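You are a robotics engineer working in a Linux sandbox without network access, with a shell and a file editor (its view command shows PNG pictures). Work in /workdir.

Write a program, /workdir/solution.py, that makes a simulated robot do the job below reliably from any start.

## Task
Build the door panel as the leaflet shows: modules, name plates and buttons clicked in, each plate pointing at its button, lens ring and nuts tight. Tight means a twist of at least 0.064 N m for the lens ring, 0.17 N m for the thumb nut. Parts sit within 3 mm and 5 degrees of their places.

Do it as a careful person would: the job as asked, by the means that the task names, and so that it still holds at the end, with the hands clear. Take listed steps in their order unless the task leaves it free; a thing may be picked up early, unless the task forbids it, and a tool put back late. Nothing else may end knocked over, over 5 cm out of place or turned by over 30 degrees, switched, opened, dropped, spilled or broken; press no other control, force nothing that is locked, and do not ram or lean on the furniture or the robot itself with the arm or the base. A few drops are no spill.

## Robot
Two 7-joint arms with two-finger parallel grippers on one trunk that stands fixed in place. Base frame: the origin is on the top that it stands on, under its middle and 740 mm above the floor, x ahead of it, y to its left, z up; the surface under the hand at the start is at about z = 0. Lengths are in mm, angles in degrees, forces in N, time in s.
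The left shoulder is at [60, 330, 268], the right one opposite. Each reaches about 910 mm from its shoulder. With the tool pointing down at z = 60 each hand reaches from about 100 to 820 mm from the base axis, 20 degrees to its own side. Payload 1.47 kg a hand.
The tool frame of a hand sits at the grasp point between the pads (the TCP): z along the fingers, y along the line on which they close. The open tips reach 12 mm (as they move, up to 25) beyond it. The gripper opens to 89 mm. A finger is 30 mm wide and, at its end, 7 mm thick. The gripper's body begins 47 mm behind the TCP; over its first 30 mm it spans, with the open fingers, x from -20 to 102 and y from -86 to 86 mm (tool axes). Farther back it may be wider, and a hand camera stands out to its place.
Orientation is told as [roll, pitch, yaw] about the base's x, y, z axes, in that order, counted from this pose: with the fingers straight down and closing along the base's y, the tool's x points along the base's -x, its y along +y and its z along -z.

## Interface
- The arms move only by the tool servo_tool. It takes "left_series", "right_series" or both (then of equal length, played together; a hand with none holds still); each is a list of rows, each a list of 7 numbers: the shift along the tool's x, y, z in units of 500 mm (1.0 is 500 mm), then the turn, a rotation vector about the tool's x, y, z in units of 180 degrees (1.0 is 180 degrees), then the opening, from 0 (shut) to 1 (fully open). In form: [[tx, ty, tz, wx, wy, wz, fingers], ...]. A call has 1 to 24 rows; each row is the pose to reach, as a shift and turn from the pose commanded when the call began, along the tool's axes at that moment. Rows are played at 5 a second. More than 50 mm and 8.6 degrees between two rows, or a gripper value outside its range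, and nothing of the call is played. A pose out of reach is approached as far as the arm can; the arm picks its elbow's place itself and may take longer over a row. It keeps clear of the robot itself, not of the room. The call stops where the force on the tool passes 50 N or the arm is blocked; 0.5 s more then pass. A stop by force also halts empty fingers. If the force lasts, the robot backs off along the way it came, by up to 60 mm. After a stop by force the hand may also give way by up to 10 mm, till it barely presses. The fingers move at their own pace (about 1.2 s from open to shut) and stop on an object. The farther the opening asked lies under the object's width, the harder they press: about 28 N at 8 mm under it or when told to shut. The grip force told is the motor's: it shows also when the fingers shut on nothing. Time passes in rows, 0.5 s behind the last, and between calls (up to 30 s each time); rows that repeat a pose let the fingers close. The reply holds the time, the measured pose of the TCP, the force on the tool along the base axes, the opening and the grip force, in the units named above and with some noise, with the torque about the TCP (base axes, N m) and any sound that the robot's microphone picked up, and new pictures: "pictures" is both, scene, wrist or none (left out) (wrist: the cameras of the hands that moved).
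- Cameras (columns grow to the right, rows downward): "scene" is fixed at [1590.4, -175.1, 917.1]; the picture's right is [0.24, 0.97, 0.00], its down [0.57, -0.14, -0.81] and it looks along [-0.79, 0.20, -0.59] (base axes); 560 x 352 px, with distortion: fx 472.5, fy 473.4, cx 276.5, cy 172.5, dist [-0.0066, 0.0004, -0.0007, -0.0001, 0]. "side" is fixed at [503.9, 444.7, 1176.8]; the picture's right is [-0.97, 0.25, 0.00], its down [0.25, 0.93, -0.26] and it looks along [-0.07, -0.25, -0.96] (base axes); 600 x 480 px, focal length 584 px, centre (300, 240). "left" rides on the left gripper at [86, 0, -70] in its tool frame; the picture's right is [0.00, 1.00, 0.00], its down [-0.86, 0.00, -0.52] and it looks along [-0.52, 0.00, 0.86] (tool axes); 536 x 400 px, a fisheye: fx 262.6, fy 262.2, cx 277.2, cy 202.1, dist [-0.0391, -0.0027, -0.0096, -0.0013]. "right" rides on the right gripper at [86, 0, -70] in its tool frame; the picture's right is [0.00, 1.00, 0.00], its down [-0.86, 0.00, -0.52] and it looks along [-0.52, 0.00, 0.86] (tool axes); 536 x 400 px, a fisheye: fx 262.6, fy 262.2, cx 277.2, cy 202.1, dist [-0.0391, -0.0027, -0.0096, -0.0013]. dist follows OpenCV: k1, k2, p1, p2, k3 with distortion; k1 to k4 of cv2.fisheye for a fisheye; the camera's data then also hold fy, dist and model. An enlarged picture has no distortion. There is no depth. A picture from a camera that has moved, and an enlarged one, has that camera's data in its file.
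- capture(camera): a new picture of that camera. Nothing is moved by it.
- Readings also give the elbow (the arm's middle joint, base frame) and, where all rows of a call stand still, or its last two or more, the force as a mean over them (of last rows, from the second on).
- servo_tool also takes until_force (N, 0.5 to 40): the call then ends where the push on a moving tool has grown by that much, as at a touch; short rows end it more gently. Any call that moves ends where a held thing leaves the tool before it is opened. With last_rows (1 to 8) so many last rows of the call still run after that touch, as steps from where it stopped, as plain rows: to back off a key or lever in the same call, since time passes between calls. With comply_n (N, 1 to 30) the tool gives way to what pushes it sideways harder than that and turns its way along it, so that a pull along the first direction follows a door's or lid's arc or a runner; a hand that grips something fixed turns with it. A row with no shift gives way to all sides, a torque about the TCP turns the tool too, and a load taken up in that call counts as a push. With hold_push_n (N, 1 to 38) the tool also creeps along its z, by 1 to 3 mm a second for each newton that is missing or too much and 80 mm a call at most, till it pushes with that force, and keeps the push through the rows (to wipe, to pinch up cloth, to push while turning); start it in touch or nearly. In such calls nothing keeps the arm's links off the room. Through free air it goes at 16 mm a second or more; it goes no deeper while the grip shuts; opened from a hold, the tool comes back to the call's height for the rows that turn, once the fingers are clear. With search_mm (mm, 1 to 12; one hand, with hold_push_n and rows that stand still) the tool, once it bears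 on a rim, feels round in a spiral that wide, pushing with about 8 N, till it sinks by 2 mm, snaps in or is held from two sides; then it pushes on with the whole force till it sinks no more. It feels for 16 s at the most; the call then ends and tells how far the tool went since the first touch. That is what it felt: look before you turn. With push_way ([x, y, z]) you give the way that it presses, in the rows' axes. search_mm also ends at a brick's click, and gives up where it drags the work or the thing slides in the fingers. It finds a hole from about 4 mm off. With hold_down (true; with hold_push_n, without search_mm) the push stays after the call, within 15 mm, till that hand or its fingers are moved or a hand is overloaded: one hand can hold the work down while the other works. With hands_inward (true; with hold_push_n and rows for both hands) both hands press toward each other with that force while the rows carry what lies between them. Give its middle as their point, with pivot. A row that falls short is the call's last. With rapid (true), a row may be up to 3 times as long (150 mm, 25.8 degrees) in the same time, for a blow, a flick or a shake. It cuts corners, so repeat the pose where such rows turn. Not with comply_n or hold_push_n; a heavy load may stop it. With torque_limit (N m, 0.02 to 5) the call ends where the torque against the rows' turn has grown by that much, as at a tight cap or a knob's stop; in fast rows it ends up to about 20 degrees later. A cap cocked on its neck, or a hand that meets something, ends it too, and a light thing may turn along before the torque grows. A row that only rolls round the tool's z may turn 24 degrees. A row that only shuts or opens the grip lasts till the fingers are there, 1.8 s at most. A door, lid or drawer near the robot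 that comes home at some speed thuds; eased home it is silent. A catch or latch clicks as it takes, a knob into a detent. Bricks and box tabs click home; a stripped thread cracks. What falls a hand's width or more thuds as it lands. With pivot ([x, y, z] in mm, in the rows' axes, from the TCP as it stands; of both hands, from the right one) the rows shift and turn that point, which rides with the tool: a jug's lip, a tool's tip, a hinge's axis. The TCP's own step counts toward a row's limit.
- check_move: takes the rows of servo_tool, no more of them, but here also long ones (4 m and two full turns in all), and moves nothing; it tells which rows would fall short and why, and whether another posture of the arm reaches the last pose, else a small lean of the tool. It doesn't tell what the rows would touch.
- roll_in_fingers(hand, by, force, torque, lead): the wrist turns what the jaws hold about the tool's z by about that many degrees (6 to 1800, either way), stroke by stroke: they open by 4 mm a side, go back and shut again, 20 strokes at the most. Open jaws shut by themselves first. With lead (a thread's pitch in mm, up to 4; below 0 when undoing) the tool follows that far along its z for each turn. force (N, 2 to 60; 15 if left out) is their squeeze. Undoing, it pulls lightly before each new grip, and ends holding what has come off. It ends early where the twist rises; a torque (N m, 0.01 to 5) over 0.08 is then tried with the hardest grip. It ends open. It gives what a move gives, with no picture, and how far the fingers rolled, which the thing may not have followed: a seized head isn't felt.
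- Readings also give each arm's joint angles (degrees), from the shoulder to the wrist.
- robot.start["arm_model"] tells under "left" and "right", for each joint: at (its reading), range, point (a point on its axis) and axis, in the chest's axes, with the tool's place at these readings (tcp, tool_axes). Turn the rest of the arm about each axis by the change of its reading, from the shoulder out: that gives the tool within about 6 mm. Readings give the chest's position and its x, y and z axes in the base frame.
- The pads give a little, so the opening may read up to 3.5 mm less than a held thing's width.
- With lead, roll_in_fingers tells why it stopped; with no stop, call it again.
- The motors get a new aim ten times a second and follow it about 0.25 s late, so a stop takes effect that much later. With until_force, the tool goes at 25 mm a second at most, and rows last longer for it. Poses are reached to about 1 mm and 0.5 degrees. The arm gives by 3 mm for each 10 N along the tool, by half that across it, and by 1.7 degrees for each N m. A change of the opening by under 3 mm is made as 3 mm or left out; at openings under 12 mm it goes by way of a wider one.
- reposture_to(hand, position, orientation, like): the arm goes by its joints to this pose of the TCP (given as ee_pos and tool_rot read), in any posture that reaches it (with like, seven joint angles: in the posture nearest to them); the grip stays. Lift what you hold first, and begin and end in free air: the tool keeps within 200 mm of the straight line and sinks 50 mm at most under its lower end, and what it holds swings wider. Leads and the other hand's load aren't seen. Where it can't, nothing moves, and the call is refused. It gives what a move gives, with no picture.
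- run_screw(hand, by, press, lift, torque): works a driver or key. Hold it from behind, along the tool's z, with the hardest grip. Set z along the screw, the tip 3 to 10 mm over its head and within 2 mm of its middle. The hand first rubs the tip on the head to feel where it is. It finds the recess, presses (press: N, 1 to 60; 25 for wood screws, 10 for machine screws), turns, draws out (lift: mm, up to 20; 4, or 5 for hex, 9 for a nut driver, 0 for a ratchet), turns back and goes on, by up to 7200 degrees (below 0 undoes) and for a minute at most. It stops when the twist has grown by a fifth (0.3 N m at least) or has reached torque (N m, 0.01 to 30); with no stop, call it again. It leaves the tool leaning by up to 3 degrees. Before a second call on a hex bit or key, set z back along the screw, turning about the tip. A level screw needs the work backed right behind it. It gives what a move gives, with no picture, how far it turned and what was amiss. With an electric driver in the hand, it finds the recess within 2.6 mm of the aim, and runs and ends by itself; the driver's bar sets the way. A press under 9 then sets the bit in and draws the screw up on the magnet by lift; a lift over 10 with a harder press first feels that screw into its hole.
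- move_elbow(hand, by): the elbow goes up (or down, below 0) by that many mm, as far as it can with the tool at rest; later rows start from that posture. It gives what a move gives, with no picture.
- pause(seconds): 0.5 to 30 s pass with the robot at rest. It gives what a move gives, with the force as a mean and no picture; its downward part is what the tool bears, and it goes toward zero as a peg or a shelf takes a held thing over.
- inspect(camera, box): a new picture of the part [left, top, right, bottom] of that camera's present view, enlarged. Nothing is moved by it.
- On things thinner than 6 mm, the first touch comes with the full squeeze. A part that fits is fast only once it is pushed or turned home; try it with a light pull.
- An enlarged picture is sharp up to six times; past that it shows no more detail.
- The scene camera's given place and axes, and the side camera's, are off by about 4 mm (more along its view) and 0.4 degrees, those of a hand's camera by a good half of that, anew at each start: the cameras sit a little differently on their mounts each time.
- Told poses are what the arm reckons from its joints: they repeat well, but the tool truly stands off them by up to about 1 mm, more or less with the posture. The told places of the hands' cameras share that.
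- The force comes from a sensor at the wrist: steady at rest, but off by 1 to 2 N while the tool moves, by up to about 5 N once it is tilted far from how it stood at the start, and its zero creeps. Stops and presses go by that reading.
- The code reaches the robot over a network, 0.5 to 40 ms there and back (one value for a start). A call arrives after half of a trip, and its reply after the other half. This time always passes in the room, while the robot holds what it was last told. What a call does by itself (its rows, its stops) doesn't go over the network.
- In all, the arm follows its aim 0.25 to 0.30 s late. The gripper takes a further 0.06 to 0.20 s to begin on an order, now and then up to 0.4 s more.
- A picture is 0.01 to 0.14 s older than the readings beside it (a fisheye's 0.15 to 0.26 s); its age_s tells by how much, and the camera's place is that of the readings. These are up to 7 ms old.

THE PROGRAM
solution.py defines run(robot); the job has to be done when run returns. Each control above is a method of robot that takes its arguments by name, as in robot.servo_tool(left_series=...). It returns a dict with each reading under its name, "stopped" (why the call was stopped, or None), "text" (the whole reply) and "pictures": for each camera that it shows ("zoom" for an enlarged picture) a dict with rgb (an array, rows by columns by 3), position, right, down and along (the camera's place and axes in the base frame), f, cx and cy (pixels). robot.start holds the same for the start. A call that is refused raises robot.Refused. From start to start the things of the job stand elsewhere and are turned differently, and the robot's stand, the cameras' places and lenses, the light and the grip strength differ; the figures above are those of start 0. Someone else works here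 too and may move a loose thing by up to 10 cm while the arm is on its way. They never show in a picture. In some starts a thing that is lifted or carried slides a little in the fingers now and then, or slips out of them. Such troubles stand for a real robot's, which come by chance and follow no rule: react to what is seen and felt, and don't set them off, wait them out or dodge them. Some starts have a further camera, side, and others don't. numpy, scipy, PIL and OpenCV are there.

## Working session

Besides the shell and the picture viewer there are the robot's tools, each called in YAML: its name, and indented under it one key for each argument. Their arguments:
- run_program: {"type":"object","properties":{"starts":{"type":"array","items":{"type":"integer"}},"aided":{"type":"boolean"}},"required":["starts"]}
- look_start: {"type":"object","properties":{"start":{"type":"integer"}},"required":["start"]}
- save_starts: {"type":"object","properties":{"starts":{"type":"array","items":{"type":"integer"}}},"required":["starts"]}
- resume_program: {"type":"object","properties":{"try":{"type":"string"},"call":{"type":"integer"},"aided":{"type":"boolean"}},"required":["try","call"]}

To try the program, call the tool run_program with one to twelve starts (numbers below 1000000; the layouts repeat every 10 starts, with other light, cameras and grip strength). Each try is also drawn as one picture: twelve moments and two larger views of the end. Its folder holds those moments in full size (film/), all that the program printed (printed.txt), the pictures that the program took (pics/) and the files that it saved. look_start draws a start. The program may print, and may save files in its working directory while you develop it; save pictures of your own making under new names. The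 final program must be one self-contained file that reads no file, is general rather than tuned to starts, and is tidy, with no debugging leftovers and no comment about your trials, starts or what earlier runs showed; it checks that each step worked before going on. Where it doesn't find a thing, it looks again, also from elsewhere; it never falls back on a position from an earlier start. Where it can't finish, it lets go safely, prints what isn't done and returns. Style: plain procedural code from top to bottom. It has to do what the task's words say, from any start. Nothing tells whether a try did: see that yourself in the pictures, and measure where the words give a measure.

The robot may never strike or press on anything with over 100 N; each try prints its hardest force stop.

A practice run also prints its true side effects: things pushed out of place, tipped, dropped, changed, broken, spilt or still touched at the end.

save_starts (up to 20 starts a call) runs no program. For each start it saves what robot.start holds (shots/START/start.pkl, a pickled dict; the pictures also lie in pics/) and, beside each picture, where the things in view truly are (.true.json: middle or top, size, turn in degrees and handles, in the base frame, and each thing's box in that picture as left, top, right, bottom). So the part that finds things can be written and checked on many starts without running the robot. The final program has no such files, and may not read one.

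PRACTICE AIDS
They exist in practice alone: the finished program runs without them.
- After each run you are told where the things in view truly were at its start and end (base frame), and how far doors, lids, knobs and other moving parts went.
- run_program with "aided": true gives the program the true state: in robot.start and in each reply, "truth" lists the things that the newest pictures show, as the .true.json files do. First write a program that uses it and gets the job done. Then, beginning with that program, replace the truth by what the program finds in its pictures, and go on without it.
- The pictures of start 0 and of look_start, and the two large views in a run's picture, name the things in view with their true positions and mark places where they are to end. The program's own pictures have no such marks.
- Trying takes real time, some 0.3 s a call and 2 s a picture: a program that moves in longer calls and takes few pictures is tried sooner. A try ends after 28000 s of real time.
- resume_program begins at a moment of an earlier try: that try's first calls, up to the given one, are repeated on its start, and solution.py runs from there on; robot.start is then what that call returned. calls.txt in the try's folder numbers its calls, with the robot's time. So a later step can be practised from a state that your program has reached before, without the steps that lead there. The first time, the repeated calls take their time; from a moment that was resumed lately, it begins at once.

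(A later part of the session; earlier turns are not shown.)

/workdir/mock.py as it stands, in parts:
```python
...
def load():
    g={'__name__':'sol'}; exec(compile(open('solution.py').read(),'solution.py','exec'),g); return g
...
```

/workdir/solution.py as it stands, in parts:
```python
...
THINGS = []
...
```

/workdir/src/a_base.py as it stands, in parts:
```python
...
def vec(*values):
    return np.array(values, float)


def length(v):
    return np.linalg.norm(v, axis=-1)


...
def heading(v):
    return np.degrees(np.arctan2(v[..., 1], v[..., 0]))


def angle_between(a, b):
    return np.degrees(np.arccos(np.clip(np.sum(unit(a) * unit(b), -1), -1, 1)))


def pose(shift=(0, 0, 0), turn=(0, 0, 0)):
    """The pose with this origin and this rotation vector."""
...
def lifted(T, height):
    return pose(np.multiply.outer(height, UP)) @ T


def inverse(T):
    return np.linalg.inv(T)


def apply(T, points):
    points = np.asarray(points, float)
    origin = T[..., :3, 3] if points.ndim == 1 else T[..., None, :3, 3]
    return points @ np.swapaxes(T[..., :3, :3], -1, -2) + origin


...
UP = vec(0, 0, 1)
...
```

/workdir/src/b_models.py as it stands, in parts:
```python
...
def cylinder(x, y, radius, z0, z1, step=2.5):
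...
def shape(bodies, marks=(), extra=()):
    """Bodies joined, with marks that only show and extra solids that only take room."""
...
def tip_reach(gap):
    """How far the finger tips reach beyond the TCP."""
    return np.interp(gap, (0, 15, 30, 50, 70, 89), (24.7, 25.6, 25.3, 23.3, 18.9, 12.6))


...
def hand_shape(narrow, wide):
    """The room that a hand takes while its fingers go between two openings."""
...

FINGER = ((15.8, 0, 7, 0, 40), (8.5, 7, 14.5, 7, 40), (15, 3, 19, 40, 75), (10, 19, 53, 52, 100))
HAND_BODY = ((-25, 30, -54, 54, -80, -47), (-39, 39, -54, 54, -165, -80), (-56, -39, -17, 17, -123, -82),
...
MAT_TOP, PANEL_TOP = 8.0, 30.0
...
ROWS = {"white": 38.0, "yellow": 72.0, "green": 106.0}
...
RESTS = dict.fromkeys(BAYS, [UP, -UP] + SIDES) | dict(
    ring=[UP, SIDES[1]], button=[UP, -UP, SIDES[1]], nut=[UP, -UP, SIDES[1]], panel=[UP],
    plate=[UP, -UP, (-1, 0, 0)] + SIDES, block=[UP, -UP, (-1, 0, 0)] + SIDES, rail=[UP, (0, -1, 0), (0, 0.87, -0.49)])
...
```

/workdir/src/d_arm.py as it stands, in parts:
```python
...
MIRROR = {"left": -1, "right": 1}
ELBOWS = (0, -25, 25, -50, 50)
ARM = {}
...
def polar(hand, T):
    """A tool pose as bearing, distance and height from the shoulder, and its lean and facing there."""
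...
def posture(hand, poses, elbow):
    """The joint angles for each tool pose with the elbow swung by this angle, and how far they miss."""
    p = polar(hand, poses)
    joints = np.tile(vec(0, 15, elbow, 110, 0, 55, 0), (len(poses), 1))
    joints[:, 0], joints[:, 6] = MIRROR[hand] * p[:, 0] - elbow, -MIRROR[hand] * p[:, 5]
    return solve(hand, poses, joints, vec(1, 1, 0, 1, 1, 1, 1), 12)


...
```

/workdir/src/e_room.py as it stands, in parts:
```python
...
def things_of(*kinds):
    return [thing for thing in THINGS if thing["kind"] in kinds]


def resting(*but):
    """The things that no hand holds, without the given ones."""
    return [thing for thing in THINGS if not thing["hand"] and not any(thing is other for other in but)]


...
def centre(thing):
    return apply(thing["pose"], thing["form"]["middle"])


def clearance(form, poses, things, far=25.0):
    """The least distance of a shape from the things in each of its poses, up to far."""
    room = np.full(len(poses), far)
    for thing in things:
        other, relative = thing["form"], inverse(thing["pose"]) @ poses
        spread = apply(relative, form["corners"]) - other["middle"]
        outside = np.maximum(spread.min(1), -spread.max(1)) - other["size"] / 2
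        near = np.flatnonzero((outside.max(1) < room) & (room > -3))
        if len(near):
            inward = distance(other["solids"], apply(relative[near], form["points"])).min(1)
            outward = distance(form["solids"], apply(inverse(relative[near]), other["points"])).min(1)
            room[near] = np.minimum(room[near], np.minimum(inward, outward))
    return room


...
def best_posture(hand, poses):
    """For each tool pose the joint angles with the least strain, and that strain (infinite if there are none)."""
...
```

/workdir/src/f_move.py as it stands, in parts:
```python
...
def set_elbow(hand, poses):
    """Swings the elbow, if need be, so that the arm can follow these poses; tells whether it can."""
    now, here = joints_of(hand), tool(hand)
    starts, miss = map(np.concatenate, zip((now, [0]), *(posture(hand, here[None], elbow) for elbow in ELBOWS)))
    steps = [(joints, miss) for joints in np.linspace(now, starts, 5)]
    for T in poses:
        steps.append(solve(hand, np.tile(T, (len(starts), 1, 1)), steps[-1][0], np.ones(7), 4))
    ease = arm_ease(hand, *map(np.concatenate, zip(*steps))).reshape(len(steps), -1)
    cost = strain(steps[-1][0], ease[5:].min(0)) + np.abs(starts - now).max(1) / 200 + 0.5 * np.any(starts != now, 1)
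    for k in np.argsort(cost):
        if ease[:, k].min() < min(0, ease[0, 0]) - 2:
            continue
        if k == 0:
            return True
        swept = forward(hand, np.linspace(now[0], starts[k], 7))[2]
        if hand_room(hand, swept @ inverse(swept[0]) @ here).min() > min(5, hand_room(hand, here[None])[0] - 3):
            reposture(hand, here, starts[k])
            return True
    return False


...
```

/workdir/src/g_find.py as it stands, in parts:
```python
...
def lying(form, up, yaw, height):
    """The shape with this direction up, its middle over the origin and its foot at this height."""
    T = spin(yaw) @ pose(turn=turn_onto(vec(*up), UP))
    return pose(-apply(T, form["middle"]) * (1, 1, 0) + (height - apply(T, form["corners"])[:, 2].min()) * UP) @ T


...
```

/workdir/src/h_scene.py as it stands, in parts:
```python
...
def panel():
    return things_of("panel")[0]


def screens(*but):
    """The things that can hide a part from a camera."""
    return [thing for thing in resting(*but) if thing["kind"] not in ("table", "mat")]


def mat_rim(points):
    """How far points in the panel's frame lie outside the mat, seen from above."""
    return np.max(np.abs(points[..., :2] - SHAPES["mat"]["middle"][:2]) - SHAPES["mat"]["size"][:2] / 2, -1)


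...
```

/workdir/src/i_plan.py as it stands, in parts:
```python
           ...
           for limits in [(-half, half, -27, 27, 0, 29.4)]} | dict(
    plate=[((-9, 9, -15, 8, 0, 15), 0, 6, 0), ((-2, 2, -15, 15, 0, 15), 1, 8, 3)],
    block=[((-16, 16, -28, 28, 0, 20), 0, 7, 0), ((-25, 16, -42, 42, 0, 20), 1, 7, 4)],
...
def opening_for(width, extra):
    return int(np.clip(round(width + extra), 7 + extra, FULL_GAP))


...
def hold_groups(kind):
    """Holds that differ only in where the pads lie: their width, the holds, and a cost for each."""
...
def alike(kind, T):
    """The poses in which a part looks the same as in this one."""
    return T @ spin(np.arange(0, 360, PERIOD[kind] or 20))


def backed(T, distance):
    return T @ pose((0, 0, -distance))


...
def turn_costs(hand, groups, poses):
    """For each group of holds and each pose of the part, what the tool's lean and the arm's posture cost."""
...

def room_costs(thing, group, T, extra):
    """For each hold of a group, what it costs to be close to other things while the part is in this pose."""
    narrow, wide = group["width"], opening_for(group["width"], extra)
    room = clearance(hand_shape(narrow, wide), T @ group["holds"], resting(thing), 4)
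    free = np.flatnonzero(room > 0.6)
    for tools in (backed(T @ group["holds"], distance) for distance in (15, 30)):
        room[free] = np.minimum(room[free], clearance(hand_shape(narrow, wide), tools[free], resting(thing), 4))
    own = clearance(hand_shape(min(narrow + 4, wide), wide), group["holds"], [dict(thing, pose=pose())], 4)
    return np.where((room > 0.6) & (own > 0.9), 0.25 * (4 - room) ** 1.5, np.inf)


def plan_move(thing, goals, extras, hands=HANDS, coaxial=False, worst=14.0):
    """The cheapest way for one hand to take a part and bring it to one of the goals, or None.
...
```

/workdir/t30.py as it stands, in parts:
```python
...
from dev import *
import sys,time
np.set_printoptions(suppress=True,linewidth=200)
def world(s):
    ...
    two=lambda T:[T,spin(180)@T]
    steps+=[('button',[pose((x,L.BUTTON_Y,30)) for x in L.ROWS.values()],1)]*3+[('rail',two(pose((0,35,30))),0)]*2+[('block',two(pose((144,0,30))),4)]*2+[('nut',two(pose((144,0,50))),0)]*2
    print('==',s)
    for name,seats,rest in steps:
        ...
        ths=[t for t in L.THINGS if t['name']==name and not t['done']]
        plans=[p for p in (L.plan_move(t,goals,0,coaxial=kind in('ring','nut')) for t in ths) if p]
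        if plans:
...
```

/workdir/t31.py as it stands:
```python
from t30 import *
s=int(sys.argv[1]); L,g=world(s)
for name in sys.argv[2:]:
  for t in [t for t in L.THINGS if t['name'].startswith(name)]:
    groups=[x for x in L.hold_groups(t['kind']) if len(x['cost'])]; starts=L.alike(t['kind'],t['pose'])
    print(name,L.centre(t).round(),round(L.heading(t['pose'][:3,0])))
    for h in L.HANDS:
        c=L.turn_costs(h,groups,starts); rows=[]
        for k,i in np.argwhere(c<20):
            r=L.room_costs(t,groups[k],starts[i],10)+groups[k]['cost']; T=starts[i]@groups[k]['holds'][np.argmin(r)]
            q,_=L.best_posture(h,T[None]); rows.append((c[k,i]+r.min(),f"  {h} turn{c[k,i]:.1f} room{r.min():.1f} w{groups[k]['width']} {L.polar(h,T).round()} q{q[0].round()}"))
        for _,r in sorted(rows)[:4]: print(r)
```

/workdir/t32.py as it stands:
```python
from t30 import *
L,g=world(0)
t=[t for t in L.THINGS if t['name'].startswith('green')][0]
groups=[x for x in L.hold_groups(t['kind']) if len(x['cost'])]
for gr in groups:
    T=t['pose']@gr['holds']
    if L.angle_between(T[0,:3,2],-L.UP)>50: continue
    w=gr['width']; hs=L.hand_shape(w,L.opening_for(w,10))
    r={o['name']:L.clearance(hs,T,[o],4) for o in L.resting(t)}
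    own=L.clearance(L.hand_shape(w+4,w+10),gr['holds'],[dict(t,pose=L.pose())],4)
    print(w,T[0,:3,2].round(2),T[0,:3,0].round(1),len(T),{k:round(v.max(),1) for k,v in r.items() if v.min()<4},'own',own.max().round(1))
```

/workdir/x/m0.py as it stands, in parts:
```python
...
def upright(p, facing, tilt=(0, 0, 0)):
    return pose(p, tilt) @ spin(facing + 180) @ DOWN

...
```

```bash
cd /workdir; python3 - <<'E'
def sub(f,a,b):
    s=open(f).read(); assert a in s,(f,a); open(f,'w').write(s.replace(a,b))
sub('src/e_room.py',"room = np.full(len(poses), far)","room = np.full(len(poses), far, float)")
sub('src/d_arm.py',"ELBOWS = (0, -25, 25, -50, 50)","ELBOWS = (0, -25, 25, -50, 50, -115, -135, -155)  # beyond 90, the shoulder's housing goes to the outer side")
sub('src/d_arm.py',"vec(0, 15, elbow, 110, 0, 55, 0)","vec(0, 15 if abs(elbow) < 90 else -15, elbow, 110, 0, 55, 0)")
sub('src/f_move.py',"steps = [(joints, miss) for joints in np.linspace(now, starts, 5)]","steps = [(joints, miss) for joints in np.linspace(now, starts, 9)]")
sub('src/f_move.py',"ease[5:].min(0)","ease[9:].min(0)")
sub('src/f_move.py',"np.linspace(now[0], starts[k], 7)","np.linspace(now[0], starts[k], 9)")
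E
cat >> src/i_plan.py <<'E'


def rest_of(thing):
    """How far, in degrees, the way that a part lies is from upright."""
    return angle_between(vec(*min(RESTS[thing["kind"]], key=lambda up: angle_between(thing["pose"][2, :3], vec(*up)))), UP)


def spare_poses(thing, tilt):
    """Poses at a few free and handy spots to put a part down in, up to this far from upright, and their costs."""
    form, reach = thing["form"], length(thing["form"]["size"][:2]) / 2
    spots = np.array(list(product(range(-320, 321, 40), range(-150, 151, 30), [0])), float)
    spots = spots[np.abs(mat_rim(spots)) > min(reach, 50) + 4]
    spots = panel()["pose"] @ pose(spots - MAT_TOP * (mat_rim(spots) > 0)[:, None] * UP)
    room = clearance(shape([cylinder(0, 0, min(reach, 50), 1, 30, 15)]), spots, screens(thing), 50)
    costs = (50 - room) / 15 + length(spots[:, :3, 3] - 0.6 * centre(panel()) - 0.4 * centre(thing)) / 200
    poses, extras = [], []
    for _ in range(3):
        k = np.argmin(costs)
        for up, yaw in product(RESTS[thing["kind"]], range(0, 360, 20)):
            if angle_between(vec(*up), UP) <= tilt:
                poses.append(spots[k] @ lying(form, up, yaw, 0))
                extras.append(costs[k] / 2 + angle_between(vec(*up), UP) / 20)
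        costs[length(spots[:, :3, 3] - spots[k, :3, 3]) < 110] = np.inf
    poses, extras = np.array(poses), np.array(extras)
    free = clearance(form, lifted(poses, 1), screens(thing)) > 10
    rims = mat_rim(apply(inverse(panel()["pose"]) @ poses, form["corners"]))
    free &= (rims.max(1) < 0) | (rims.min(1) > 3)
    return poses[free], extras[free] - extras.min()
E
python3 - <<'E'
s=open('/workdir/t30.py').read()
a=s.index("        plans=[p for p in"); 
s=s[:a]+'''        def say(tag,p):
            A,B=p['start']@p['hold'],p['goal']@p['hold']; h=p['hand']; tip=L.apply(p['hold'],(0,0,L.tip_reach(p['width'])))
            if VERB or tag or p['cost']>4 or abs(L.best_posture(h,A[None])[0][0,2])>90: print(f"{tag}{name:12} {h[0]} c{p['cost']:.1f} w{p['width']} tip{tip.round(1)} A{L.polar(h,A).round().astype(int)} q3 {L.best_posture(h,A[None])[0][0,2]:.0f} B{L.polar(h,B).round().astype(int)[3:]} {time.time()-t0:.1f}s")
        for rep in range(3):
            plans=[]
            for t in ths:
                p=L.plan_move(t,goals,0,coaxial=kind in('ring','nut'),worst=7 if rep==0 else 14)
                if p: plans.append(p)
                if p and p['cost']<3: break
            if plans: break
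            t=ths[0]; p=L.plan_move(t,*L.spare_poses(t,max(L.rest_of(t)-30,0)))
            if not p: break
            say('SET ',p); t['pose']=p['goal']
        if plans:
            p=min(plans,key=lambda p:p['cost']); t=p['thing']; say('',p); t.update(pose=L.lifted(p['goal'],-rest),done=True)
        else: print(name,'NONE',[L.centre(t).round() for t in ths],f"{time.time()-t0:.1f}s"); ths[0].update(pose=seats[0],done=True)
    print('  time',round(time.time()-T00))
'''
s=s.replace("    print('==',s)","    print('==',s); T00=time.time()").replace("import sys,time","import sys,time,os\nVERB=os.environ.get('V')")
s=s.replace("[('button',[pose((x,L.BUTTON_Y,30)) for x in L.ROWS.values()],1)]*3","[('button',[pose((x,L.BUTTON_Y,30))],1) for x in L.ROWS.values()]")
open('/workdir/t30.py','w').write(s)
E
export OMP_NUM_THREADS=1 OPENBLAS_NUM_THREADS=1; (V=1 python3 t30.py 6 > o1.txt 2>&1;  python3 t30.py 0 1 2 3 >> o1.txt 2>&1) & python3 t30.py 4 5 7 8 9 > o2.txt 2>&1; wait; cat o1.txt o2.txt
```

```text
== 6
camera       r c2.3 w54 tip[ 2.   0.  22.3] A[ -8 409  44 -10  11  41] q3 -25 B[ 14   6 -68] 3.0s
speaker      r c3.5 w54 tip[ 1.8  0.  21.4] A[ -3 724  43   2 -15   7] q3 -135 B[-15  -4 -75] 0.5s
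reader       r c2.1 w54 tip[ 0.   0.  18.7] A[ 10 589  49   0   0  81] q3 -115 B[  0   0 -80] 1.3s
ring         r c3.3 w29 tip[-0.   0.   3.7] A[  7 673  37   0   0 108] q3 -135 B[  0   0 -48] 0.5s
white plate  r c1.7 w18 tip[ 0.  -3.5  9.1] A[ 81 478  43   0   0 146] q3 50 B[0 0 4] 0.7s
yellow plate r c0.9 w18 tip[ 0.  -3.5  9.1] A[ 65 431  43   0   0 -20] q3 0 B[0 0 0] 0.7s
green plate  r c0.9 w18 tip[ 0.  -3.5  9.1] A[ 74 440  43   0   0  93] q3 0 B[ 0  0 -4] 0.6s
button       r c0.8 w16 tip[3.  0.  7.6] A[  63  491   41    0    0 -108] q3 0 B[ 0  0 -5] 5.7s
button       r c1.4 w16 tip[3.  0.  9.1] A[ 70 512  42   0   0 -95] q3 0 B[  0   0 -10] 9.8s
button       r c1.4 w16 tip[3.  0.  9.1] A[ 78 549  42   0   0 -46] q3 0 B[  0   0 -15] 11.2s
rail         r c0.4 w3 tip[ 0.   5.5 17.5] A[  60  543   50    0    0 -102] q3 0 B[  0   0 -80] 0.8s
rail         l c0.4 w3 tip[ 0.   5.5 17.5] A[-32 695  50   0   0 -44] q3 0 B[ 0  0 -1] 0.4s
block        l c1.1 w32 tip[ 0.   1.1 13.9] A[ -3 292  38  10  11 -44] q3 0 B[ 15   1 -85] 0.6s
block        l c1.5 w32 tip[ 0.  0. 14.] A[-21 476  42 -12   9 -35] q3 0 B[ 0  0 92] 0.6s
nut          r c0.1 w23 tip[-0.   0.   4.6] A[  75  610   38    0    0 -100] q3 0 B[  0   0 -79] 0.6s
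nut          r c0.1 w23 tip[-0.   0.   4.6] A[  78  661   30    0    0 -101] q3 0 B[  0   0 -84] 0.5s
  time 37
== 0
green plate NONE [array([85.,  6.,  8.])] 1.8s
block        l c5.8 w32 tip[ 0.  -4.8 18.3] A[ 52 173  40 -21  21  45] q3 0 B[ 30   0 -90] 1.0s
  time 40
== 1
white plate NONE [array([ 64., 210.,   9.])] 0.3s
nut NONE [array([258., 414.,  12.])] 8.1s
  time 42
== 2
  time 40
== 3
ring         r c2.4 w29 tip[-0.   0.   3.7] A[ 12 625  37   0   0  74] q3 -115 B[  0   0 -74] 0.5s
white plate NONE [array([ 52., 157.,   9.])] 0.7s
  time 39
== 4
ring         r c2.7 w29 tip[-0.   0.   3.7] A[  9 657  37   0   0 -64] q3 -135 B[  0   0 -68] 0.4s
white plate  r c5.0 w18 tip[  0.  -12.5   9.1] A[ 90 412  35   0   0  39] q3 25 B[0 0 5] 1.3s
  time 36
== 5
block        l c4.0 w32 tip[ 0.  -8.4 14. ] A[ 37 210  38  10  11 -41] q3 0 B[ 15   0 -91] 0.5s
  time 33
== 7
reader       l c6.2 w54 tip[ 0.4  0.  24.9] A[-31 800  52 -14 -27 153] q3 -25 B[ 1 30 -3] 0.9s
yellow plate l c4.7 w18 tip[ 0.  -6.5 10.1] A[-40 297  44   0   0  60] q3 0 B[  0   0 -95] 2.5s
SET nut          r c1.1 w23 tip[-0.5  0.   7.8] A[ 76 731  40 -12  -9 -51] q3 0 B[15 -3 78] 1.2s
  time 44
== 8
rail NONE [array([804., -55.,   7.])] 0.2s
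SET nut          r c1.5 w23 tip[-9.6  0.   8.7] A[ 76 776  33  -1 -15  -4] q3 0 B[13 -8 57] 4.1s
  time 40
== 9
speaker      r c2.1 w54 tip[ 0.   0.  18.7] A[-10 634  41   0   0 -40] q3 -115 B[  0   0 -75] 0.5s
SET reader       r c3.8 w36 tip[ 0. -1. 11.] A[ 15 706  43   0 -15  -2] q3 -135 B[-13  -8 -60] 2.4s
ring         r c2.3 w29 tip[-0.   0.   3.7] A[  6 660  37   0   0  16] q3 -135 B[  0   0 -69] 0.4s
green plate  r c6.5 w30 tip[-11.1   0.   12.4] A[ 83 319  37  15  -2 -99] q3 0 B[-15   1  86] 1.1s
SET nut          r c1.1 w23 tip[-0.5  0.   7.8] A[ 79 729  32  -5 -14 -21] q3 0 B[-14  -5 -69] 1.3s
  time 39
```

```bash
cd /workdir; sed -i 's/L.spare_poses(t,max(L.rest_of(t)-30,0))/L.spare_poses(t,L.rest_of(t)+1)/' t30.py; export OMP_NUM_THREADS=1; python3 t31.py 0 green; python3 t31.py 1 white nut | cut -c1-150; python3 t32.py | head -24 | tail -11 | sed 's/np.float64//g'; python3 - <<'E'
import json
L=json.load(open('/workdir/layouts.json'))
for i in (1,3,8):
    for x in L[i]:
        if x['tilt']>45: print(i,x)
E
```

```text
green [85.  6.  8.] 23
  left turn2.0 roominf w30 [-86. 326.  39. -14.  -5. 109.] q[ 83.  -4.   0. 159.  37.  25.  72.]
  left turn2.1 roominf w30 [-82. 319.  31. -14.  -4. -75.] q[  79.   -3.    0.  160.   38.   24. -113.]
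  left turn2.5 roominf w30 [-85. 324.  39. -29.  -9. 108.] q[ 72.  -1.   0. 157.  58.  36.  44.]
  left turn3.7 roominf w30 [-84. 321.  36. -43. -13. 107.] q[ 60.   6.   0. 153.  65.  51.  26.]
  right turn1.5 roominf w30 [ 86. 335.  39.  13.   7. -63.] q[ 81.   3.   0. 149.  21.  38.  40.]
  right turn2.5 roominf w30 [ 85. 339.  39.  27.  14. -62.] q[ 73.  11.   0. 139.  28.  54.  28.]
  right turn2.7 roominf w30 [ 83. 346.  31.  13.   7. 120.] q[  78.    6.    0.  146.   20.   38. -142.]
  right turn3.7 roominf w30 [ 84. 342.  36.  39.  22. -61.] q[ 66.  22.   0. 128.  31.  69.  21.]
white [ 64. 210.   9.] 35
  right turn0.0 room3.0 w30 [ 90. 539.  32.   0.   0. -34.] q[ 90.  29.   0. 112.   0.  39.  34.]
  right turn1.0 room3.1 w30 [ 90. 534.  33.  -8. -12. -34.] q[ 66.  27.  25. 122. -46.  27.  72.]
  right turn1.1 room3.1 w30 [ 90. 534.  33.  -8. -12. 146.] q[  66.   27.   25.  122.  -46.   27. -108.]
  right turn1.4 room3.0 w30 [ 90. 539.  32.   0.   0. 146.] q[  45.   43.   50.  109.  -43.   49. -118.]
nut [228. 313.  16.] -117
  left turn1.0 room1.0 w23 [ -6. 171.  41.  15.  26. -31.] q[ 17. -10.   0. 164. -12.  55. -10.]
  left turn1.0 room1.0 w23 [ -6. 172.  41.   6.  29. -11.] q[ 10.  -9.   0. 163.  -4.  56.  -4.]
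  left turn1.0 room1.0 w23 [ -6. 172.  41.  -5.  30.   9.] q[  3.  -9.   0. 162.   3.  56.   3.]
  left turn1.0 room1.3 w23 [ -6. 169.  42. -14.  26.  29.] q[ -5. -11.   0. 164.  11.  56.  10.]
  right turn0.0 room0.1 w23 [ 75. 664.  38.   0.  -0.  28.] q[ 75.  51.   0.  73.   0.  56. -28.]
  right turn0.0 room0.1 w23 [ 75. 664.  38.   0.  -0.  48.] q[ 75.  51.   0.  73.   0.  56. -48.]
  right turn0.0 room0.1 w23 [ 75. 664.  38.   0.  -0.  68.] q[ 75.  51.   0.  73.   0.  56. -68.]
  right turn0.0 room0.1 w23 [ 75. 664.  38.   0.  -0.  88.] q[ 75.  51.   0.  73.   0.  56. -88.]
nut [258. 414.  12.] -133
  left turn0.5 room0.6 w23 [ 24. 218.  36.  10.  15. -69.] q[-17. -12.   0. 166. -12.  43. -52.]
  left turn1.3 room0.6 w23 [ 25. 216.  34.  -4.   9. 111.] q[-27. -18.   0. 172.   6.  36. 104.]
  left turn1.3 room0.6 w23 [ 24. 218.  36.  10.  15. 111.] q[-17. -12.   0. 166. -12.  43. 128.]
  left turn1.3 room0.6 w23 [ 25. 216.  34.  -4.   9. -69.] q[-27. -18.   0. 172.   6.  36. -76.]
  right turn0.7 room0.6 w23 [  75.  767.   36.    9.  -16. -117.] q[ 85.  68. -25.  51.  40.  52.  98.]
  right turn1.0 room0.6 w23 [ 75. 767.  36.   9. -16.  63.] q[ 85.  68. -25.  51.  40.  52. -82.]
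  right turn1.1 room1.4 w23 [ 75. 765.  37.  22. -22.  64.] q[ 70.  62.   0.  62.  37.  41. -94.]
  right turn1.1 room1.4 w23 [  75.  765.   37.   22.  -22. -116.] q[70. 62.  0. 62. 37. 41. 86.]
18 [-0.1   0.24 -0.97] [ 0.4 -0.9 -0.3] 74 {'table': (4.0), 'trunk': (-6.2), 'leaflet': (-12.9)} own 2.0
30 [ 0.  0. -1.] [-0.9 -0.4  0. ] 90 {'table': (4.0), 'trunk': (-1.4), 'leaflet': (0.2)} own 2.0
30 [-0.24 -0.1  -0.97] [-0.9 -0.4  0.3] 88 {'table': (4.0), 'trunk': (4.0), 'leaflet': (-1.5)} own 2.0
30 [-0.46 -0.2  -0.87] [-0.8 -0.3  0.5] 87 {'table': (4.0), 'trunk': (4.0), 'leaflet': (-3.2)} own 2.0
30 [-0.65 -0.28 -0.71] [-0.7 -0.3  0.7] 86 {'table': (4.0), 'trunk': (4.0), 'leaflet': (-4.4)} own 2.0
30 [ 0.65  0.28 -0.71] [-0.7 -0.3 -0.7] 86 {'table': (4.0), 'trunk': (-25.4)} own 2.0
30 [ 0.46  0.2  -0.87] [-0.8 -0.3 -0.5] 87 {'table': (4.0), 'trunk': (-15.2)} own 2.0
30 [ 0.24  0.1  -0.97] [-0.9 -0.4 -0.3] 88 {'table': (4.0), 'trunk': (-13.1), 'leaflet': (4.0)} own 2.0
30 [ 0.  0. -1.] [0.9 0.4 0. ] 90 {'table': (4.0), 'trunk': (3.6), 'leaflet': (0.2)} own 2.0
30 [ 0.24  0.1  -0.97] [0.9 0.4 0.3] 88 {'table': (4.0), 'trunk': (-10.1), 'leaflet': (4.0)} own 2.0
30 [ 0.46  0.2  -0.87] [0.8 0.3 0.5] 87 {'table': (4.0), 'trunk': (-14.4)} own 2.0
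1 {'name': 'white name plate', 'centre': [65.0, 210.0, 9.0], 'size': [18.0, 30.0, 15.0], 'yaw': 65.0, 'tilt': 90, 'foot_top_z': [0.0, 18.0]}
1 {'name': 'thumb nut', 'centre': [258.0, 415.0, 11.0], 'size': [23.0, 23.0, 16.0], 'yaw': -141.0, 'tilt': 84, 'foot_top_z': [-5.0, 27.0]}
3 {'name': 'white name plate', 'centre': [52.0, 157.0, 9.0], 'size': [18.0, 30.0, 15.0], 'yaw': 146.0, 'tilt': 90, 'foot_top_z': [0.0, 18.0]}
8 {'name': 'side rail', 'centre': [804.0, -55.0, 7.0], 'size': [254.0, 14.0, 30.0], 'yaw': -45.0, 'tilt': 90, 'foot_top_z': [0.0, 14.0]}
```

```bash
cd /workdir; sed -i 's/(10, 19, 53, 52, 100))/(10, 19, 48, 52, 100))/' src/b_models.py; python3 - <<'E'
def sub(f,a,b):
    s=open(f).read(); assert a in s,(f,a); open(f,'w').write(s.replace(a,b))
sub('/workdir/src/i_plan.py',"((-2, 2, -15, 15, 0, 15), 1, 8, 3)],","((-2, 2, -15, 15, 0, 15), 1, 8, 3), ((-9, 9, -15, 8, 0, 15), 2, 8, 1)],")
E
export OMP_NUM_THREADS=1 OPENBLAS_NUM_THREADS=1; python3 t30.py 0 3 > o1.txt 2>&1 & python3 t30.py 1 > o2.txt 2>&1; wait; cat o1.txt o2.txt
```

```text
== 0
green plate NONE [array([85.,  6.,  8.])] 1.6s
block        l c5.8 w32 tip[ 0.  -4.8 18.3] A[ 52 173  40 -21  21  45] q3 0 B[ 30   0 -90] 0.9s
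  time 36
== 3
ring         r c2.4 w29 tip[-0.   0.   3.7] A[ 12 625  37   0   0  74] q3 -115 B[  0   0 -74] 0.4s
SET white plate  r c5.9 w15 tip[-3.1 -3.5  7.5] A[ 91 485  38   0   0  55] q3 0 B[  0   0 -44] 1.9s
SET white plate  r c5.7 w15 tip[ 3.5 -3.5  7.5] A[ 69 637  39   0   0 -44] q3 0 B[  0   0 -30] 5.8s
SET white plate  r c5.7 w15 tip[ 3.5 -3.5  7.5] A[ 55 561  39   0   0 -30] q3 0 B[  0   0 -30] 9.7s
white plate NONE [array([388., 130.,  17.])] 9.7s
  time 49
== 1
SET white plate  r c6.1 w15 tip[ 3.1 -3.5  7.5] A[ 89 538  38   0   0  57] q3 0 B[   0    0 -101] 1.9s
SET white plate  l c6.2 w15 tip[-0.9 -3.7  7.5] A[-61 348  33  -6  14  25] q3 0 B[-6 14 22] 5.0s
SET white plate  l c5.9 w15 tip[-3.5 -3.5  7.5] A[-58 419  31   0   0  23] q3 0 B[ 0  0 22] 7.8s
white plate NONE [array([312., -56.,   9.])] 7.8s
nut NONE [array([258., 414.,  12.])] 7.6s
  time 48
```

```bash
cd /workdir; cat > t33.py <<'E'
from t30 import *
s=int(sys.argv[1]); L,g=world(s); t=[t for t in L.THINGS if t['name'].startswith(sys.argv[2])][-1]
print(t['pose'].round(2),L.rest_of(t))
groups=[x for x in L.hold_groups(t['kind']) if len(x['cost'])]
G,ex=L.spare_poses(t,L.rest_of(t)+1); print(len(G),np.unique(ex.round(1)))
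up=G[G[:,2,2]>.99][0]
for gr in groups:
  for S in L.alike(t['kind'],t['pose']):
    T=S@gr['holds']
    if L.angle_between(T[0,:3,2],-L.UP)>62 or abs(T[0,2,1])>.2: continue
    a=L.room_costs(t,gr,S,10); b=L.room_costs(t,gr,up,6)
    print(gr['width'],T[0,:3,2].round(2),(up@gr['frame'])[2,2].round(2),len(T),'a',(a+gr['cost']).min().round(1),'b',(b+gr['cost']).min().round(1),'ab',(a+b+gr['cost']).min().round(1),[L.turn_costs(h,[gr],S[None]).round(1)[0,0] for h in L.HANDS])
E
python3 t33.py 1 white | sed 's/np.float64//g' | awk 'NR<8 || $1==30' | head -30; python3 t33.py 1 nut | sed 's/np.float64//g' | head -30
```

```text
[[  0.    -0.83  -0.56  68.53]
 [  0.     0.56  -0.83 215.74]
 [  1.     0.     0.     9.  ]
 [  0.     0.     0.     1.  ]] 90.0
216 [0.  0.2 4.5 4.7]
30 [ 0.49  0.72 -0.5 ] -0.87 87 a inf b 4.0 ab inf [(inf), (inf)]
30 [ 0.4   0.59 -0.71] -0.71 86 a 5.1 b 4.1 ab inf [(inf), (inf)]
30 [ 0.28  0.41 -0.87] -0.5 86 a 3.6 b 4.2 ab inf [(inf), (inf)]
30 [ 0.14  0.21 -0.97] -0.26 89 a 3.1 b inf ab inf [(inf), (1.1)]
30 [-0. -0. -1.] 0.0 90 a 3.0 b inf ab inf [(inf), (1.4)]
30 [-0.14 -0.21 -0.97] 0.26 89 a inf b inf ab inf [(inf), (1.9)]
30 [-0.28 -0.41 -0.87] 0.5 86 a inf b inf ab inf [(inf), (2.8)]
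30 [-0.4  -0.59 -0.71] 0.71 86 a inf b inf ab inf [(inf), (inf)]
30 [-0.49 -0.72 -0.5 ] 0.87 87 a inf b inf ab inf [(inf), (inf)]
30 [-0.49 -0.72 -0.5 ] 0.87 87 a inf b inf ab inf [(inf), (inf)]
30 [-0.4  -0.59 -0.71] 0.71 86 a inf b inf ab inf [(inf), (inf)]
30 [-0.28 -0.41 -0.87] 0.5 86 a inf b inf ab inf [(inf), (1.0)]
30 [-0.14 -0.21 -0.97] 0.26 89 a inf b inf ab inf [(inf), (0.3)]
30 [-0. -0. -1.] 0.0 90 a 3.0 b inf ab inf [(inf), (0.0)]
30 [ 0.14  0.21 -0.97] -0.26 89 a 3.1 b inf ab inf [(inf), (1.0)]
30 [ 0.28  0.41 -0.87] -0.5 86 a 3.6 b inf ab inf [(inf), (inf)]
30 [ 0.4   0.59 -0.71] -0.71 86 a 4.1 b 4.7 ab inf [(inf), (inf)]
30 [ 0.49  0.72 -0.5 ] -0.87 87 a inf b 4.0 ab inf [(inf), (inf)]
[[ -0.69   0.    -0.73 263.69]
 [ -0.73   0.     0.69 408.39]
 [  0.     1.     0.    11.5 ]
 [  0.     0.     0.     1.  ]] 90.0
108 [0.  0.1 4.5 4.6]
23 [ 0.69 -0.53 -0.49] -0.87 88 a inf b 1.1 ab inf [(inf), (inf)]
23 [ 0.57 -0.66 -0.49] -0.87 88 a inf b 1.1 ab inf [(inf), (inf)]
23 [ 0.6 -0.4 -0.7] -0.71 88 a 2.5 b 1.1 ab inf [(4.8), (inf)]
23 [ 0.43 -0.58 -0.7 ] -0.71 88 a 2.5 b 1.1 ab inf [(2.7), (inf)]
23 [ 0.47 -0.23 -0.85] -0.5 89 a 1.5 b 1.2 ab inf [(inf), (inf)]
23 [ 0.26 -0.45 -0.85] -0.5 89 a 1.5 b 1.2 ab inf [(2.3), (inf)]
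23 [ 0.3  -0.06 -0.95] -0.26 90 a 0.8 b inf ab inf [(inf), (inf)]
23 [ 0.07 -0.3  -0.95] -0.26 90 a 0.6 b inf ab inf [(1.9), (inf)]
23 [ 0.12  0.13 -0.98] 0.0 90 a 0.6 b inf ab inf [(inf), (inf)]
23 [-0.12 -0.13 -0.98] 0.0 90 a 0.6 b inf ab inf [(1.3), (inf)]
23 [-0.07  0.3  -0.95] 0.26 90 a 0.6 b inf ab inf [(inf), (1.0)]
23 [-0.3   0.06 -0.95] 0.26 90 a 0.6 b inf ab inf [(1.3), (inf)]
23 [-0.26  0.45 -0.85] 0.5 89 a 1.4 b inf ab inf [(4.7), (1.1)]
23 [-0.47  0.23 -0.85] 0.5 89 a 1.4 b inf ab inf [(2.5), (inf)]
23 [-0.43  0.58 -0.7 ] 0.71 88 a 2.1 b inf ab inf [(inf), (3.4)]
23 [-0.6  0.4 -0.7] 0.71 88 a 2.1 b inf ab inf [(4.3), (inf)]
23 [-0.57  0.66 -0.49] 0.87 88 a inf b inf ab inf [(inf), (inf)]
23 [-0.69  0.53 -0.49] 0.87 88 a 2.3 b inf ab inf [(inf), (inf)]
23 [-0.57  0.66 -0.49] 0.87 88 a inf b inf ab inf [(inf), (inf)]
23 [-0.69  0.53 -0.49] 0.87 88 a inf b inf ab inf [(inf), (inf)]
23 [-0.43  0.58 -0.7 ] 0.71 88 a inf b inf ab inf [(2.6), (3.1)]
23 [-0.6  0.4 -0.7] 0.71 88 a inf b inf ab inf [(2.6), (inf)]
23 [-0.26  0.45 -0.85] 0.5 89 a 1.4 b inf ab inf [(1.5), (1.1)]
23 [-0.47  0.23 -0.85] 0.5 89 a 1.4 b inf ab inf [(1.1), (inf)]
23 [-0.07  0.3  -0.95] 0.26 90 a 0.6 b inf ab inf [(2.9), (0.7)]
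```

```bash
cd /workdir; python3 - <<'E'
def sub(f,a,b):
    s=open(f).read(); assert a in s,(f,a); open(f,'w').write(s.replace(a,b))
sub('/workdir/src/i_plan.py','''        for up, yaw in product(RESTS[thing["kind"]], range(0, 360, 20)):
            if angle_between(vec(*up), UP) <= tilt:
                poses.append(spots[k] @ lying(form, up, yaw, 0))
                extras.append(costs[k] / 2 + angle_between(vec(*up), UP) / 20)
''','''        for up, yaw, drop in product(RESTS[thing["kind"]], range(0, 360, 20), (0, 8) if tilt else (0,)):
            angle = angle_between(vec(*up), UP)
            if angle < tilt + 1 and not (drop and angle > tilt - 1):
                poses.append(spots[k] @ lying(form, up, yaw, drop))
                extras.append(costs[k] / 2 + angle / 15 + drop / 6)
''')
sub('/workdir/src/i_plan.py','''def spare_poses(thing, tilt):
    """Poses at a few free and handy spots to put a part down in, up to this far from upright, and their costs."""
    form, reach = thing["form"], length(thing["form"]["size"][:2]) / 2
''','''def spare_poses(thing):
    """Poses to put a part down in at a few free and handy spots, none less upright than now, and their costs."""
    form, reach, tilt = thing["form"], length(thing["form"]["size"][:2]) / 2, rest_of(thing)
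''')
sub('/workdir/t30.py','L.spare_poses(t,L.rest_of(t)+1)','L.spare_poses(t)')
sub('/workdir/t30.py',"t['pose']=p['goal']\n","t['pose']=L.lifted(p['goal'],-min(L.clearance(t['form'],p['goal'][None],[o])[0] for o in L.things_of('table','mat')))\n")
sub('/workdir/t33.py','L.spare_poses(t,L.rest_of(t)+1)','L.spare_poses(t)')
E
export OMP_NUM_THREADS=1; python3 t33.py 0 green | sed 's/np.float64//g' | tail -30 | awk '$0!~/a inf/' ; python3 t32.py | sed 's/np.float64//g' | grep "^30 \[ 0.  0. -1" ; python3 t30.py 3 > o1.txt 2>&1 & python3 t30.py 1 > o2.txt 2>&1; wait; cat o1.txt o2.txt
```

```text
30 [ 0.  0. -1.] [-0.9 -0.4  0. ] 90 {'table': (4.0), 'trunk': (-1.4), 'leaflet': (0.2)} own 2.0
30 [ 0.  0. -1.] [0.9 0.4 0. ] 90 {'table': (4.0), 'trunk': (3.6), 'leaflet': (0.2)} own 2.0
== 3
ring         r c2.4 w29 tip[-0.   0.   3.7] A[ 12 625  37   0   0  74] q3 -115 B[  0   0 -74] 0.4s
SET white plate  r c7.4 w15 tip[-3.1 -3.5  7.5] A[ 91 485  38   0   0  55] q3 0 B[  0   0 -44] 2.2s
SET white plate  r c7.2 w15 tip[ 3.5 -3.5  7.5] A[ 69 637  39   0   0 -44] q3 0 B[  0   0 -30] 6.4s
SET white plate  r c7.2 w15 tip[ 3.5 -3.5  7.5] A[ 55 561  39   0   0 -30] q3 0 B[  0   0 -30] 10.8s
white plate NONE [array([388., 130.,  17.])] 10.8s
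  time 49
== 1
SET white plate  r c7.6 w15 tip[ 3.1 -3.5  7.5] A[ 89 538  38   0   0  57] q3 0 B[   0    0 -101] 2.0s
SET white plate  l c7.7 w15 tip[-0.9 -3.7  7.5] A[-61 348  33  -6  14  25] q3 0 B[-6 14 22] 5.4s
SET white plate  l c7.4 w15 tip[-3.5 -3.5  7.5] A[-58 419  31   0   0  23] q3 0 B[ 0  0 22] 8.5s
white plate NONE [array([312., -56.,   9.])] 8.5s
SET nut          l c12.1 w23 tip[-4.6  0.   6. ] A[ 27 213  34 -45  -7 -67] q3 0 B[-12  43  15] 22.6s
  time 64
```

```bash
cd /workdir; cat > t34.py <<'E'
from t30 import *
L,g=world(3); t=[t for t in L.THINGS if t['name'].startswith('white')][0]; P=L.panel()['pose']
print(t['pose'].round(2))
t['pose']=P@L.pose((-250,-60,0))@L.lying(t['form'],(1,0,0),0,0)
for x in L.THINGS[:]:
    if x['kind'] in L.LARGE+L.SMALL and x is not t: L.THINGS[:]=[y for y in L.THINGS if y is not x]
for gr in L.hold_groups('plate'):
    if not len(gr['cost']): continue
    T=t['pose']@gr['holds']; 
    if T[0,2,2]>-.4 or gr['frame'][2,2]>-.4: continue
    a=L.room_costs(t,gr,t['pose'],10)
    out=[]
    for d in (0,4,8,12):
        b=L.room_costs(t,gr,P@L.pose((-250,-60,d)),6); out.append((a+b+gr['cost']).min().round(1))
    b=L.room_costs(t,gr,P@L.pose((38,L.PLATE_Y,31)),6)
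    print(gr['width'],gr['frame'][:3,2].round(2),out,(a+b+gr['cost']).min().round(1))
E
python3 t34.py | sed 's/np.float64//g'
```

```text
[[  0.    -0.83   0.56  47.81]
 [  0.     0.56   0.83 150.78]
 [ -1.     0.     0.     9.  ]
 [  0.     0.     0.     1.  ]]
30 [-0.5   0.   -0.87] [(inf), (inf), (inf), (inf)] inf
30 [-0.71  0.   -0.71] [(inf), (inf), (7.1), (5.8)] inf
30 [-0.87  0.   -0.5 ] [(inf), (7.8), (6.0), (5.3)] inf
30 [-0.87  0.   -0.5 ] [(inf), (inf), (inf), (inf)] inf
30 [-0.71  0.   -0.71] [(inf), (inf), (6.8), (5.4)] inf
30 [-0.5   0.   -0.87] [(inf), (6.3), (4.4), (4.3)] inf
```

```bash
cd /workdir; python3 - <<'E'
def sub(f,a,b):
    s=open(f).read(); assert a in s,(f,a); open(f,'w').write(s.replace(a,b))
s=open('src/i_plan.py').read()
s=s[:s.index('def rest_of')]+'''def rest_of(thing):
    """How far, in degrees, the way that a part lies is from upright."""
    ups = np.array(RESTS[thing["kind"]], float)
    return angle_between(ups[np.argmax(ups @ thing["pose"][2, :3])], UP)


def spare_poses(thing, tilt):
    """Poses to put a part down in at a few free and handy spots, at most this far from upright, and their costs."""
    form, reach = thing["form"], min(length(thing["form"]["size"][:2]) / 2, 50)
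    spots = np.array(list(product(range(-320, 321, 40), range(-150, 151, 30), [0])), float)
    spots = spots[np.abs(mat_rim(spots)) > reach + 4]
    spots = panel()["pose"] @ pose(spots - MAT_TOP * (mat_rim(spots) > 0)[:, None] * UP)
    costs = length(spots[:, :3, 3] - 0.6 * centre(panel()) - 0.4 * centre(thing)) / 200
    costs -= clearance(shape([cylinder(0, 0, reach, 1, 30, 15)]), spots, screens(thing), 50) / 15
    drops, poses, extras = (0, 8) if tilt < rest_of(thing) else (0,), [], []
    for _ in range(3):
        k = np.argmin(costs)
        for up, yaw, drop in product(RESTS[thing["kind"]], range(0, 360, 20), drops):
            if angle_between(vec(*up), UP) < tilt + 1:
                poses.append(spots[k] @ lying(form, up, yaw, drop))
                extras.append(costs[k] / 2 + angle_between(vec(*up), UP) / 15 + drop / 6)
        costs[length(spots[:, :3, 3] - spots[k, :3, 3]) < 110] = np.inf
    poses, extras = np.array(poses), np.array(extras)
    rims = mat_rim(apply(inverse(panel()["pose"]) @ poses, form["corners"]))
    free = (clearance(form, poses, screens(thing)) > 10) & ((rims.max(1) < 0) | (rims.min(1) > 3))
    return poses[free], extras[free] - extras.min()


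def plan_set_down(thing):
    """A move that leaves a part more upright, or else at a handier spot; or None."""
    for tilt in sorted({max(rest_of(thing) - 40, 0), rest_of(thing)}):
        plan = plan_move(thing, *spare_poses(thing, tilt), worst=18)
        if plan:
            return plan
    return None
'''
s=s.replace('''def room_costs(thing, group, T, extra):
    """For each hold of a group, what it costs to be close to other things while the part is in this pose."""
    narrow, wide = group["width"], opening_for(group["width"], extra)
    room = clearance(hand_shape(narrow, wide), T @ group["holds"], resting(thing), 4)
    free = np.flatnonzero(room > 0.6)
    for tools in (backed(T @ group["holds"], distance) for distance in (15, 30)):
        room[free] = np.minimum(room[free], clearance(hand_shape(narrow, wide), tools[free], resting(thing), 4))
''','''def room_costs(thing, group, T, extra):
    """For each hold of a group, what it costs to be close to other things while the part is in this pose."""
    narrow, wide = group["width"], opening_for(group["width"], extra)
    room, free = np.full(len(group["holds"]), 4.0), np.arange(len(group["holds"]))
    for tools in (backed(T @ group["holds"], distance) for distance in (0, 15, 30)):
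        room[free] = np.minimum(room[free], clearance(hand_shape(narrow, wide), tools[free], resting(thing), 4))
        free = np.flatnonzero(room > 0.6)
''')
open('src/i_plan.py','w').write(s)
sub('t30.py','p=L.plan_move(t,*L.spare_poses(t))','p=L.plan_set_down(t)')
sub('t33.py','L.spare_poses(t)','L.spare_poses(t,0)')
E
grep -l -r "leaflet" shots/0/pics/*.true.json start0/pics/*.json 2>/dev/null | head; python3 - <<'E'
import json,glob
for f in glob.glob('/workdir/shots/0/pics/*true.json'):
    d=json.load(open(f)); d=d if isinstance(d,list) else d.get('things',d)
    print(f,[x['name'] for x in d])
E
export OMP_NUM_THREADS=1; python3 t30.py 3 > o1.txt 2>&1 & python3 t30.py 1 > o2.txt 2>&1; wait; cat o1.txt o2.txt; ls runs/020_start30/pics | head -30 | tr '\n' ' '
```

```text
/workdir/shots/0/pics/000_side.true.json ['side rail', 'end block', 'side rail', 'end block', 'camera module', 'speaker module', 'reader module', 'lens ring', 'white name plate', 'call button', 'yellow name plate', 'call button', 'green name plate', 'call button', 'thumb nut', 'thumb nut']
/workdir/shots/0/pics/000_scene.true.json ['side rail', 'end block', 'side rail', 'end block', 'camera module', 'speaker module', 'reader module', 'lens ring', 'white name plate', 'call button', 'yellow name plate', 'call button', 'green name plate', 'call button', 'thumb nut', 'thumb nut']
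/workdir/shots/0/pics/000_right.true.json ['side rail', 'end block', 'side rail', 'end block', 'camera module', 'speaker module', 'reader module', 'lens ring', 'white name plate', 'call button', 'yellow name plate', 'call button', 'green name plate', 'call button', 'thumb nut', 'thumb nut']
/workdir/shots/0/pics/000_left.true.json ['side rail', 'end block', 'side rail', 'end block', 'camera module', 'speaker module', 'reader module', 'lens ring', 'white name plate', 'call button', 'yellow name plate', 'call button', 'green name plate', 'call button', 'thumb nut', 'thumb nut']
== 3
ring         r c2.4 w29 tip[-0.   0.   3.7] A[ 12 625  37   0   0  74] q3 -115 B[  0   0 -74] 0.4s
SET white plate  r c7.4 w15 tip[-3.1 -3.5  7.5] A[ 91 485  38   0   0  55] q3 0 B[  0   0 -44] 2.7s
SET white plate  r c13.2 w30 tip[-3.5  0.   6.7] A[ 67 628  38  33 -30  47] q3 0 B[  40  -21 -118] 25.1s
  time 63
== 1
SET white plate  r c7.6 w15 tip[ 3.1 -3.5  7.5] A[ 89 538  38   0   0  57] q3 0 B[   0    0 -101] 2.1s
SET white plate  l c7.7 w15 tip[-0.9 -3.7  7.5] A[-61 348  33  -6  14  25] q3 0 B[-6 14 22] 5.9s
SET white plate  l c7.4 w15 tip[-3.5 -3.5  7.5] A[-58 419  31   0   0  23] q3 0 B[ 0  0 22] 9.2s
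white plate NONE [array([312., -56.,   9.])] 9.2s
SET nut          l c12.1 w23 tip[-4.6  0.   6. ] A[ 27 213  34 -45  -7 -67] q3 0 B[-12  43  15] 22.6s
  time 64
000_left.json 000_left.png 000_right.json 000_right.png 000_scene.json 000_scene.png 000_side.json 000_side.png 009_zoom.json 009_zoom.png 012_zoom.json 012_zoom.png 017_zoom.json 017_zoom.png 020_zoom.json 020_zoom.png 023_zoom.json 023_zoom.png 028_zoom.json 028_zoom.png 031_zoom.json 031_zoom.png 035_zoom.json 035_zoom.png 041_zoom.json 041_zoom.png 045_zoom.json 045_zoom.png 048_zoom.json 048_zoom.png 
```

```bash
cd /workdir; python3 - <<'E'
def sub(f,a,b):
    s=open(f).read(); assert a in s,(f,a); open(f,'w').write(s.replace(a,b))
sub('src/i_plan.py','''    drops, poses, extras = (0, 8) if tilt < rest_of(thing) else (0,), [], []
''','''    spare, poses, extras = 9 * (tilt < rest_of(thing)), [], []  # turning a part over needs room below it
''')
sub('src/i_plan.py','''        for up, yaw, drop in product(RESTS[thing["kind"]], range(0, 360, 20), drops):
''','''        for up, yaw in product(RESTS[thing["kind"]], range(0, 360, 20)):
''')
sub('src/i_plan.py','lying(form, up, yaw, drop))','lying(form, up, yaw, spare))')
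sub('src/i_plan.py',' / 15 + drop / 6)',' / 15)')
E
cat > t34.py <<'E'
from t30 import *
L,g=world(1); t=[t for t in L.THINGS if t['name'].startswith('white')][0]; P=L.panel()['pose']
G,ex=L.spare_poses(t,90)
for T in G[(G[:,2,0]>.9)][::2]:
    t['pose']=T; t0=time.time(); p=L.plan_move(t,*L.spare_poses(t,50),worst=18)
    print(T[:3,3].round(),round(L.heading(T[:3,2])),p and (p['hand'],round(p['cost'],1),L.polar(p['hand'],T@p['hold']).round()),round(time.time()-t0,1))
E
OMP_NUM_THREADS=1 python3 t34.py | sed 's/np.float64//g'
```

```text
[223.  34.   9.] -45 ('right', (13.6), array([ 63., 391.,  30.,  43., -14.,  72.])) 11.1
[221.  30.   9.] -5 None 0.5
[222.  25.   9.] 35 None 0.5
[226.  22.   9.] 75 ('left', (13.9), array([-59., 333.,  30., -33., -31., -47.])) 4.5
[231.  22.   9.] 115 ('right', (13.8), array([  67.,  408.,   30.,  -33.,   30., -132.])) 4.4
[235.  26.   9.] 155 ('right', (13.6), array([ 67., 397.,  30., -45.,   2., -93.])) 10.9
[235.  31.   9.] -165 None 0.5
[233.  35.   9.] -125 None 0.3
[228.  36.   9.] -85 ('left', (13.8), array([-62., 359.,  32.,  18.,  41., -24.])) 11.0
[307. -51.   9.] -45 ('left', (13.0), array([-56., 476.,  32.,  -9.,  44.,  11.])) 10.5
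[305. -56.   9.] -5 ('left', (13.9), array([ -55.,  473.,   30.,  -34.,   29., -130.])) 4.9
[306. -61.   9.] 35 None 0.5
[310. -64.   9.] 75 None 0.5
[316. -63.   9.] 115 ('right', (13.5), array([  50.,  379.,   30.,  -41.,   19., -115.])) 4.6
[319. -60.   9.] 155 ('left', (13.0), array([ -58.,  449.,   32.,   24.,  -38., -148.])) 10.6
[320. -55.   9.] -165 None 0.5
[317. -50.   9.] -125 None 0.4
[312. -49.   9.] -85 ('right', (13.8), array([ 45., 361.,  30.,  34., -29.,  49.])) 4.8
[117.  99.   9.] -45 ('right', (13.5), array([ 80., 418.,  30.,  37., -26.,  55.])) 11.3
[115.  94.   9.] -5 ('right', (13.3), array([ 79., 429.,  30.,  45.,   4.,  95.])) 5.3
[116.  89.   9.] 35 ('right', (13.5), array([ 80., 440.,  30.,  32.,  32., 135.])) 5.3
[121.  86.   9.] 75 ('right', (14.5), array([ 81., 445.,  30.,   5.,  45., 173.])) 4.9
[126.  87.   9.] 115 ('right', (14.1), array([  83.,  442.,   30.,  -24.,   38., -148.])) 11.5
[129.  90.   9.] 155 ('right', (14.1), array([ 83., 432.,  32., -43.,  15.,  71.])) 10.6
[130.  95.   9.] -165 None 0.2
[127.  99.   9.] -125 None 0.2
[122. 101.   9.] -85 None 0.3
```

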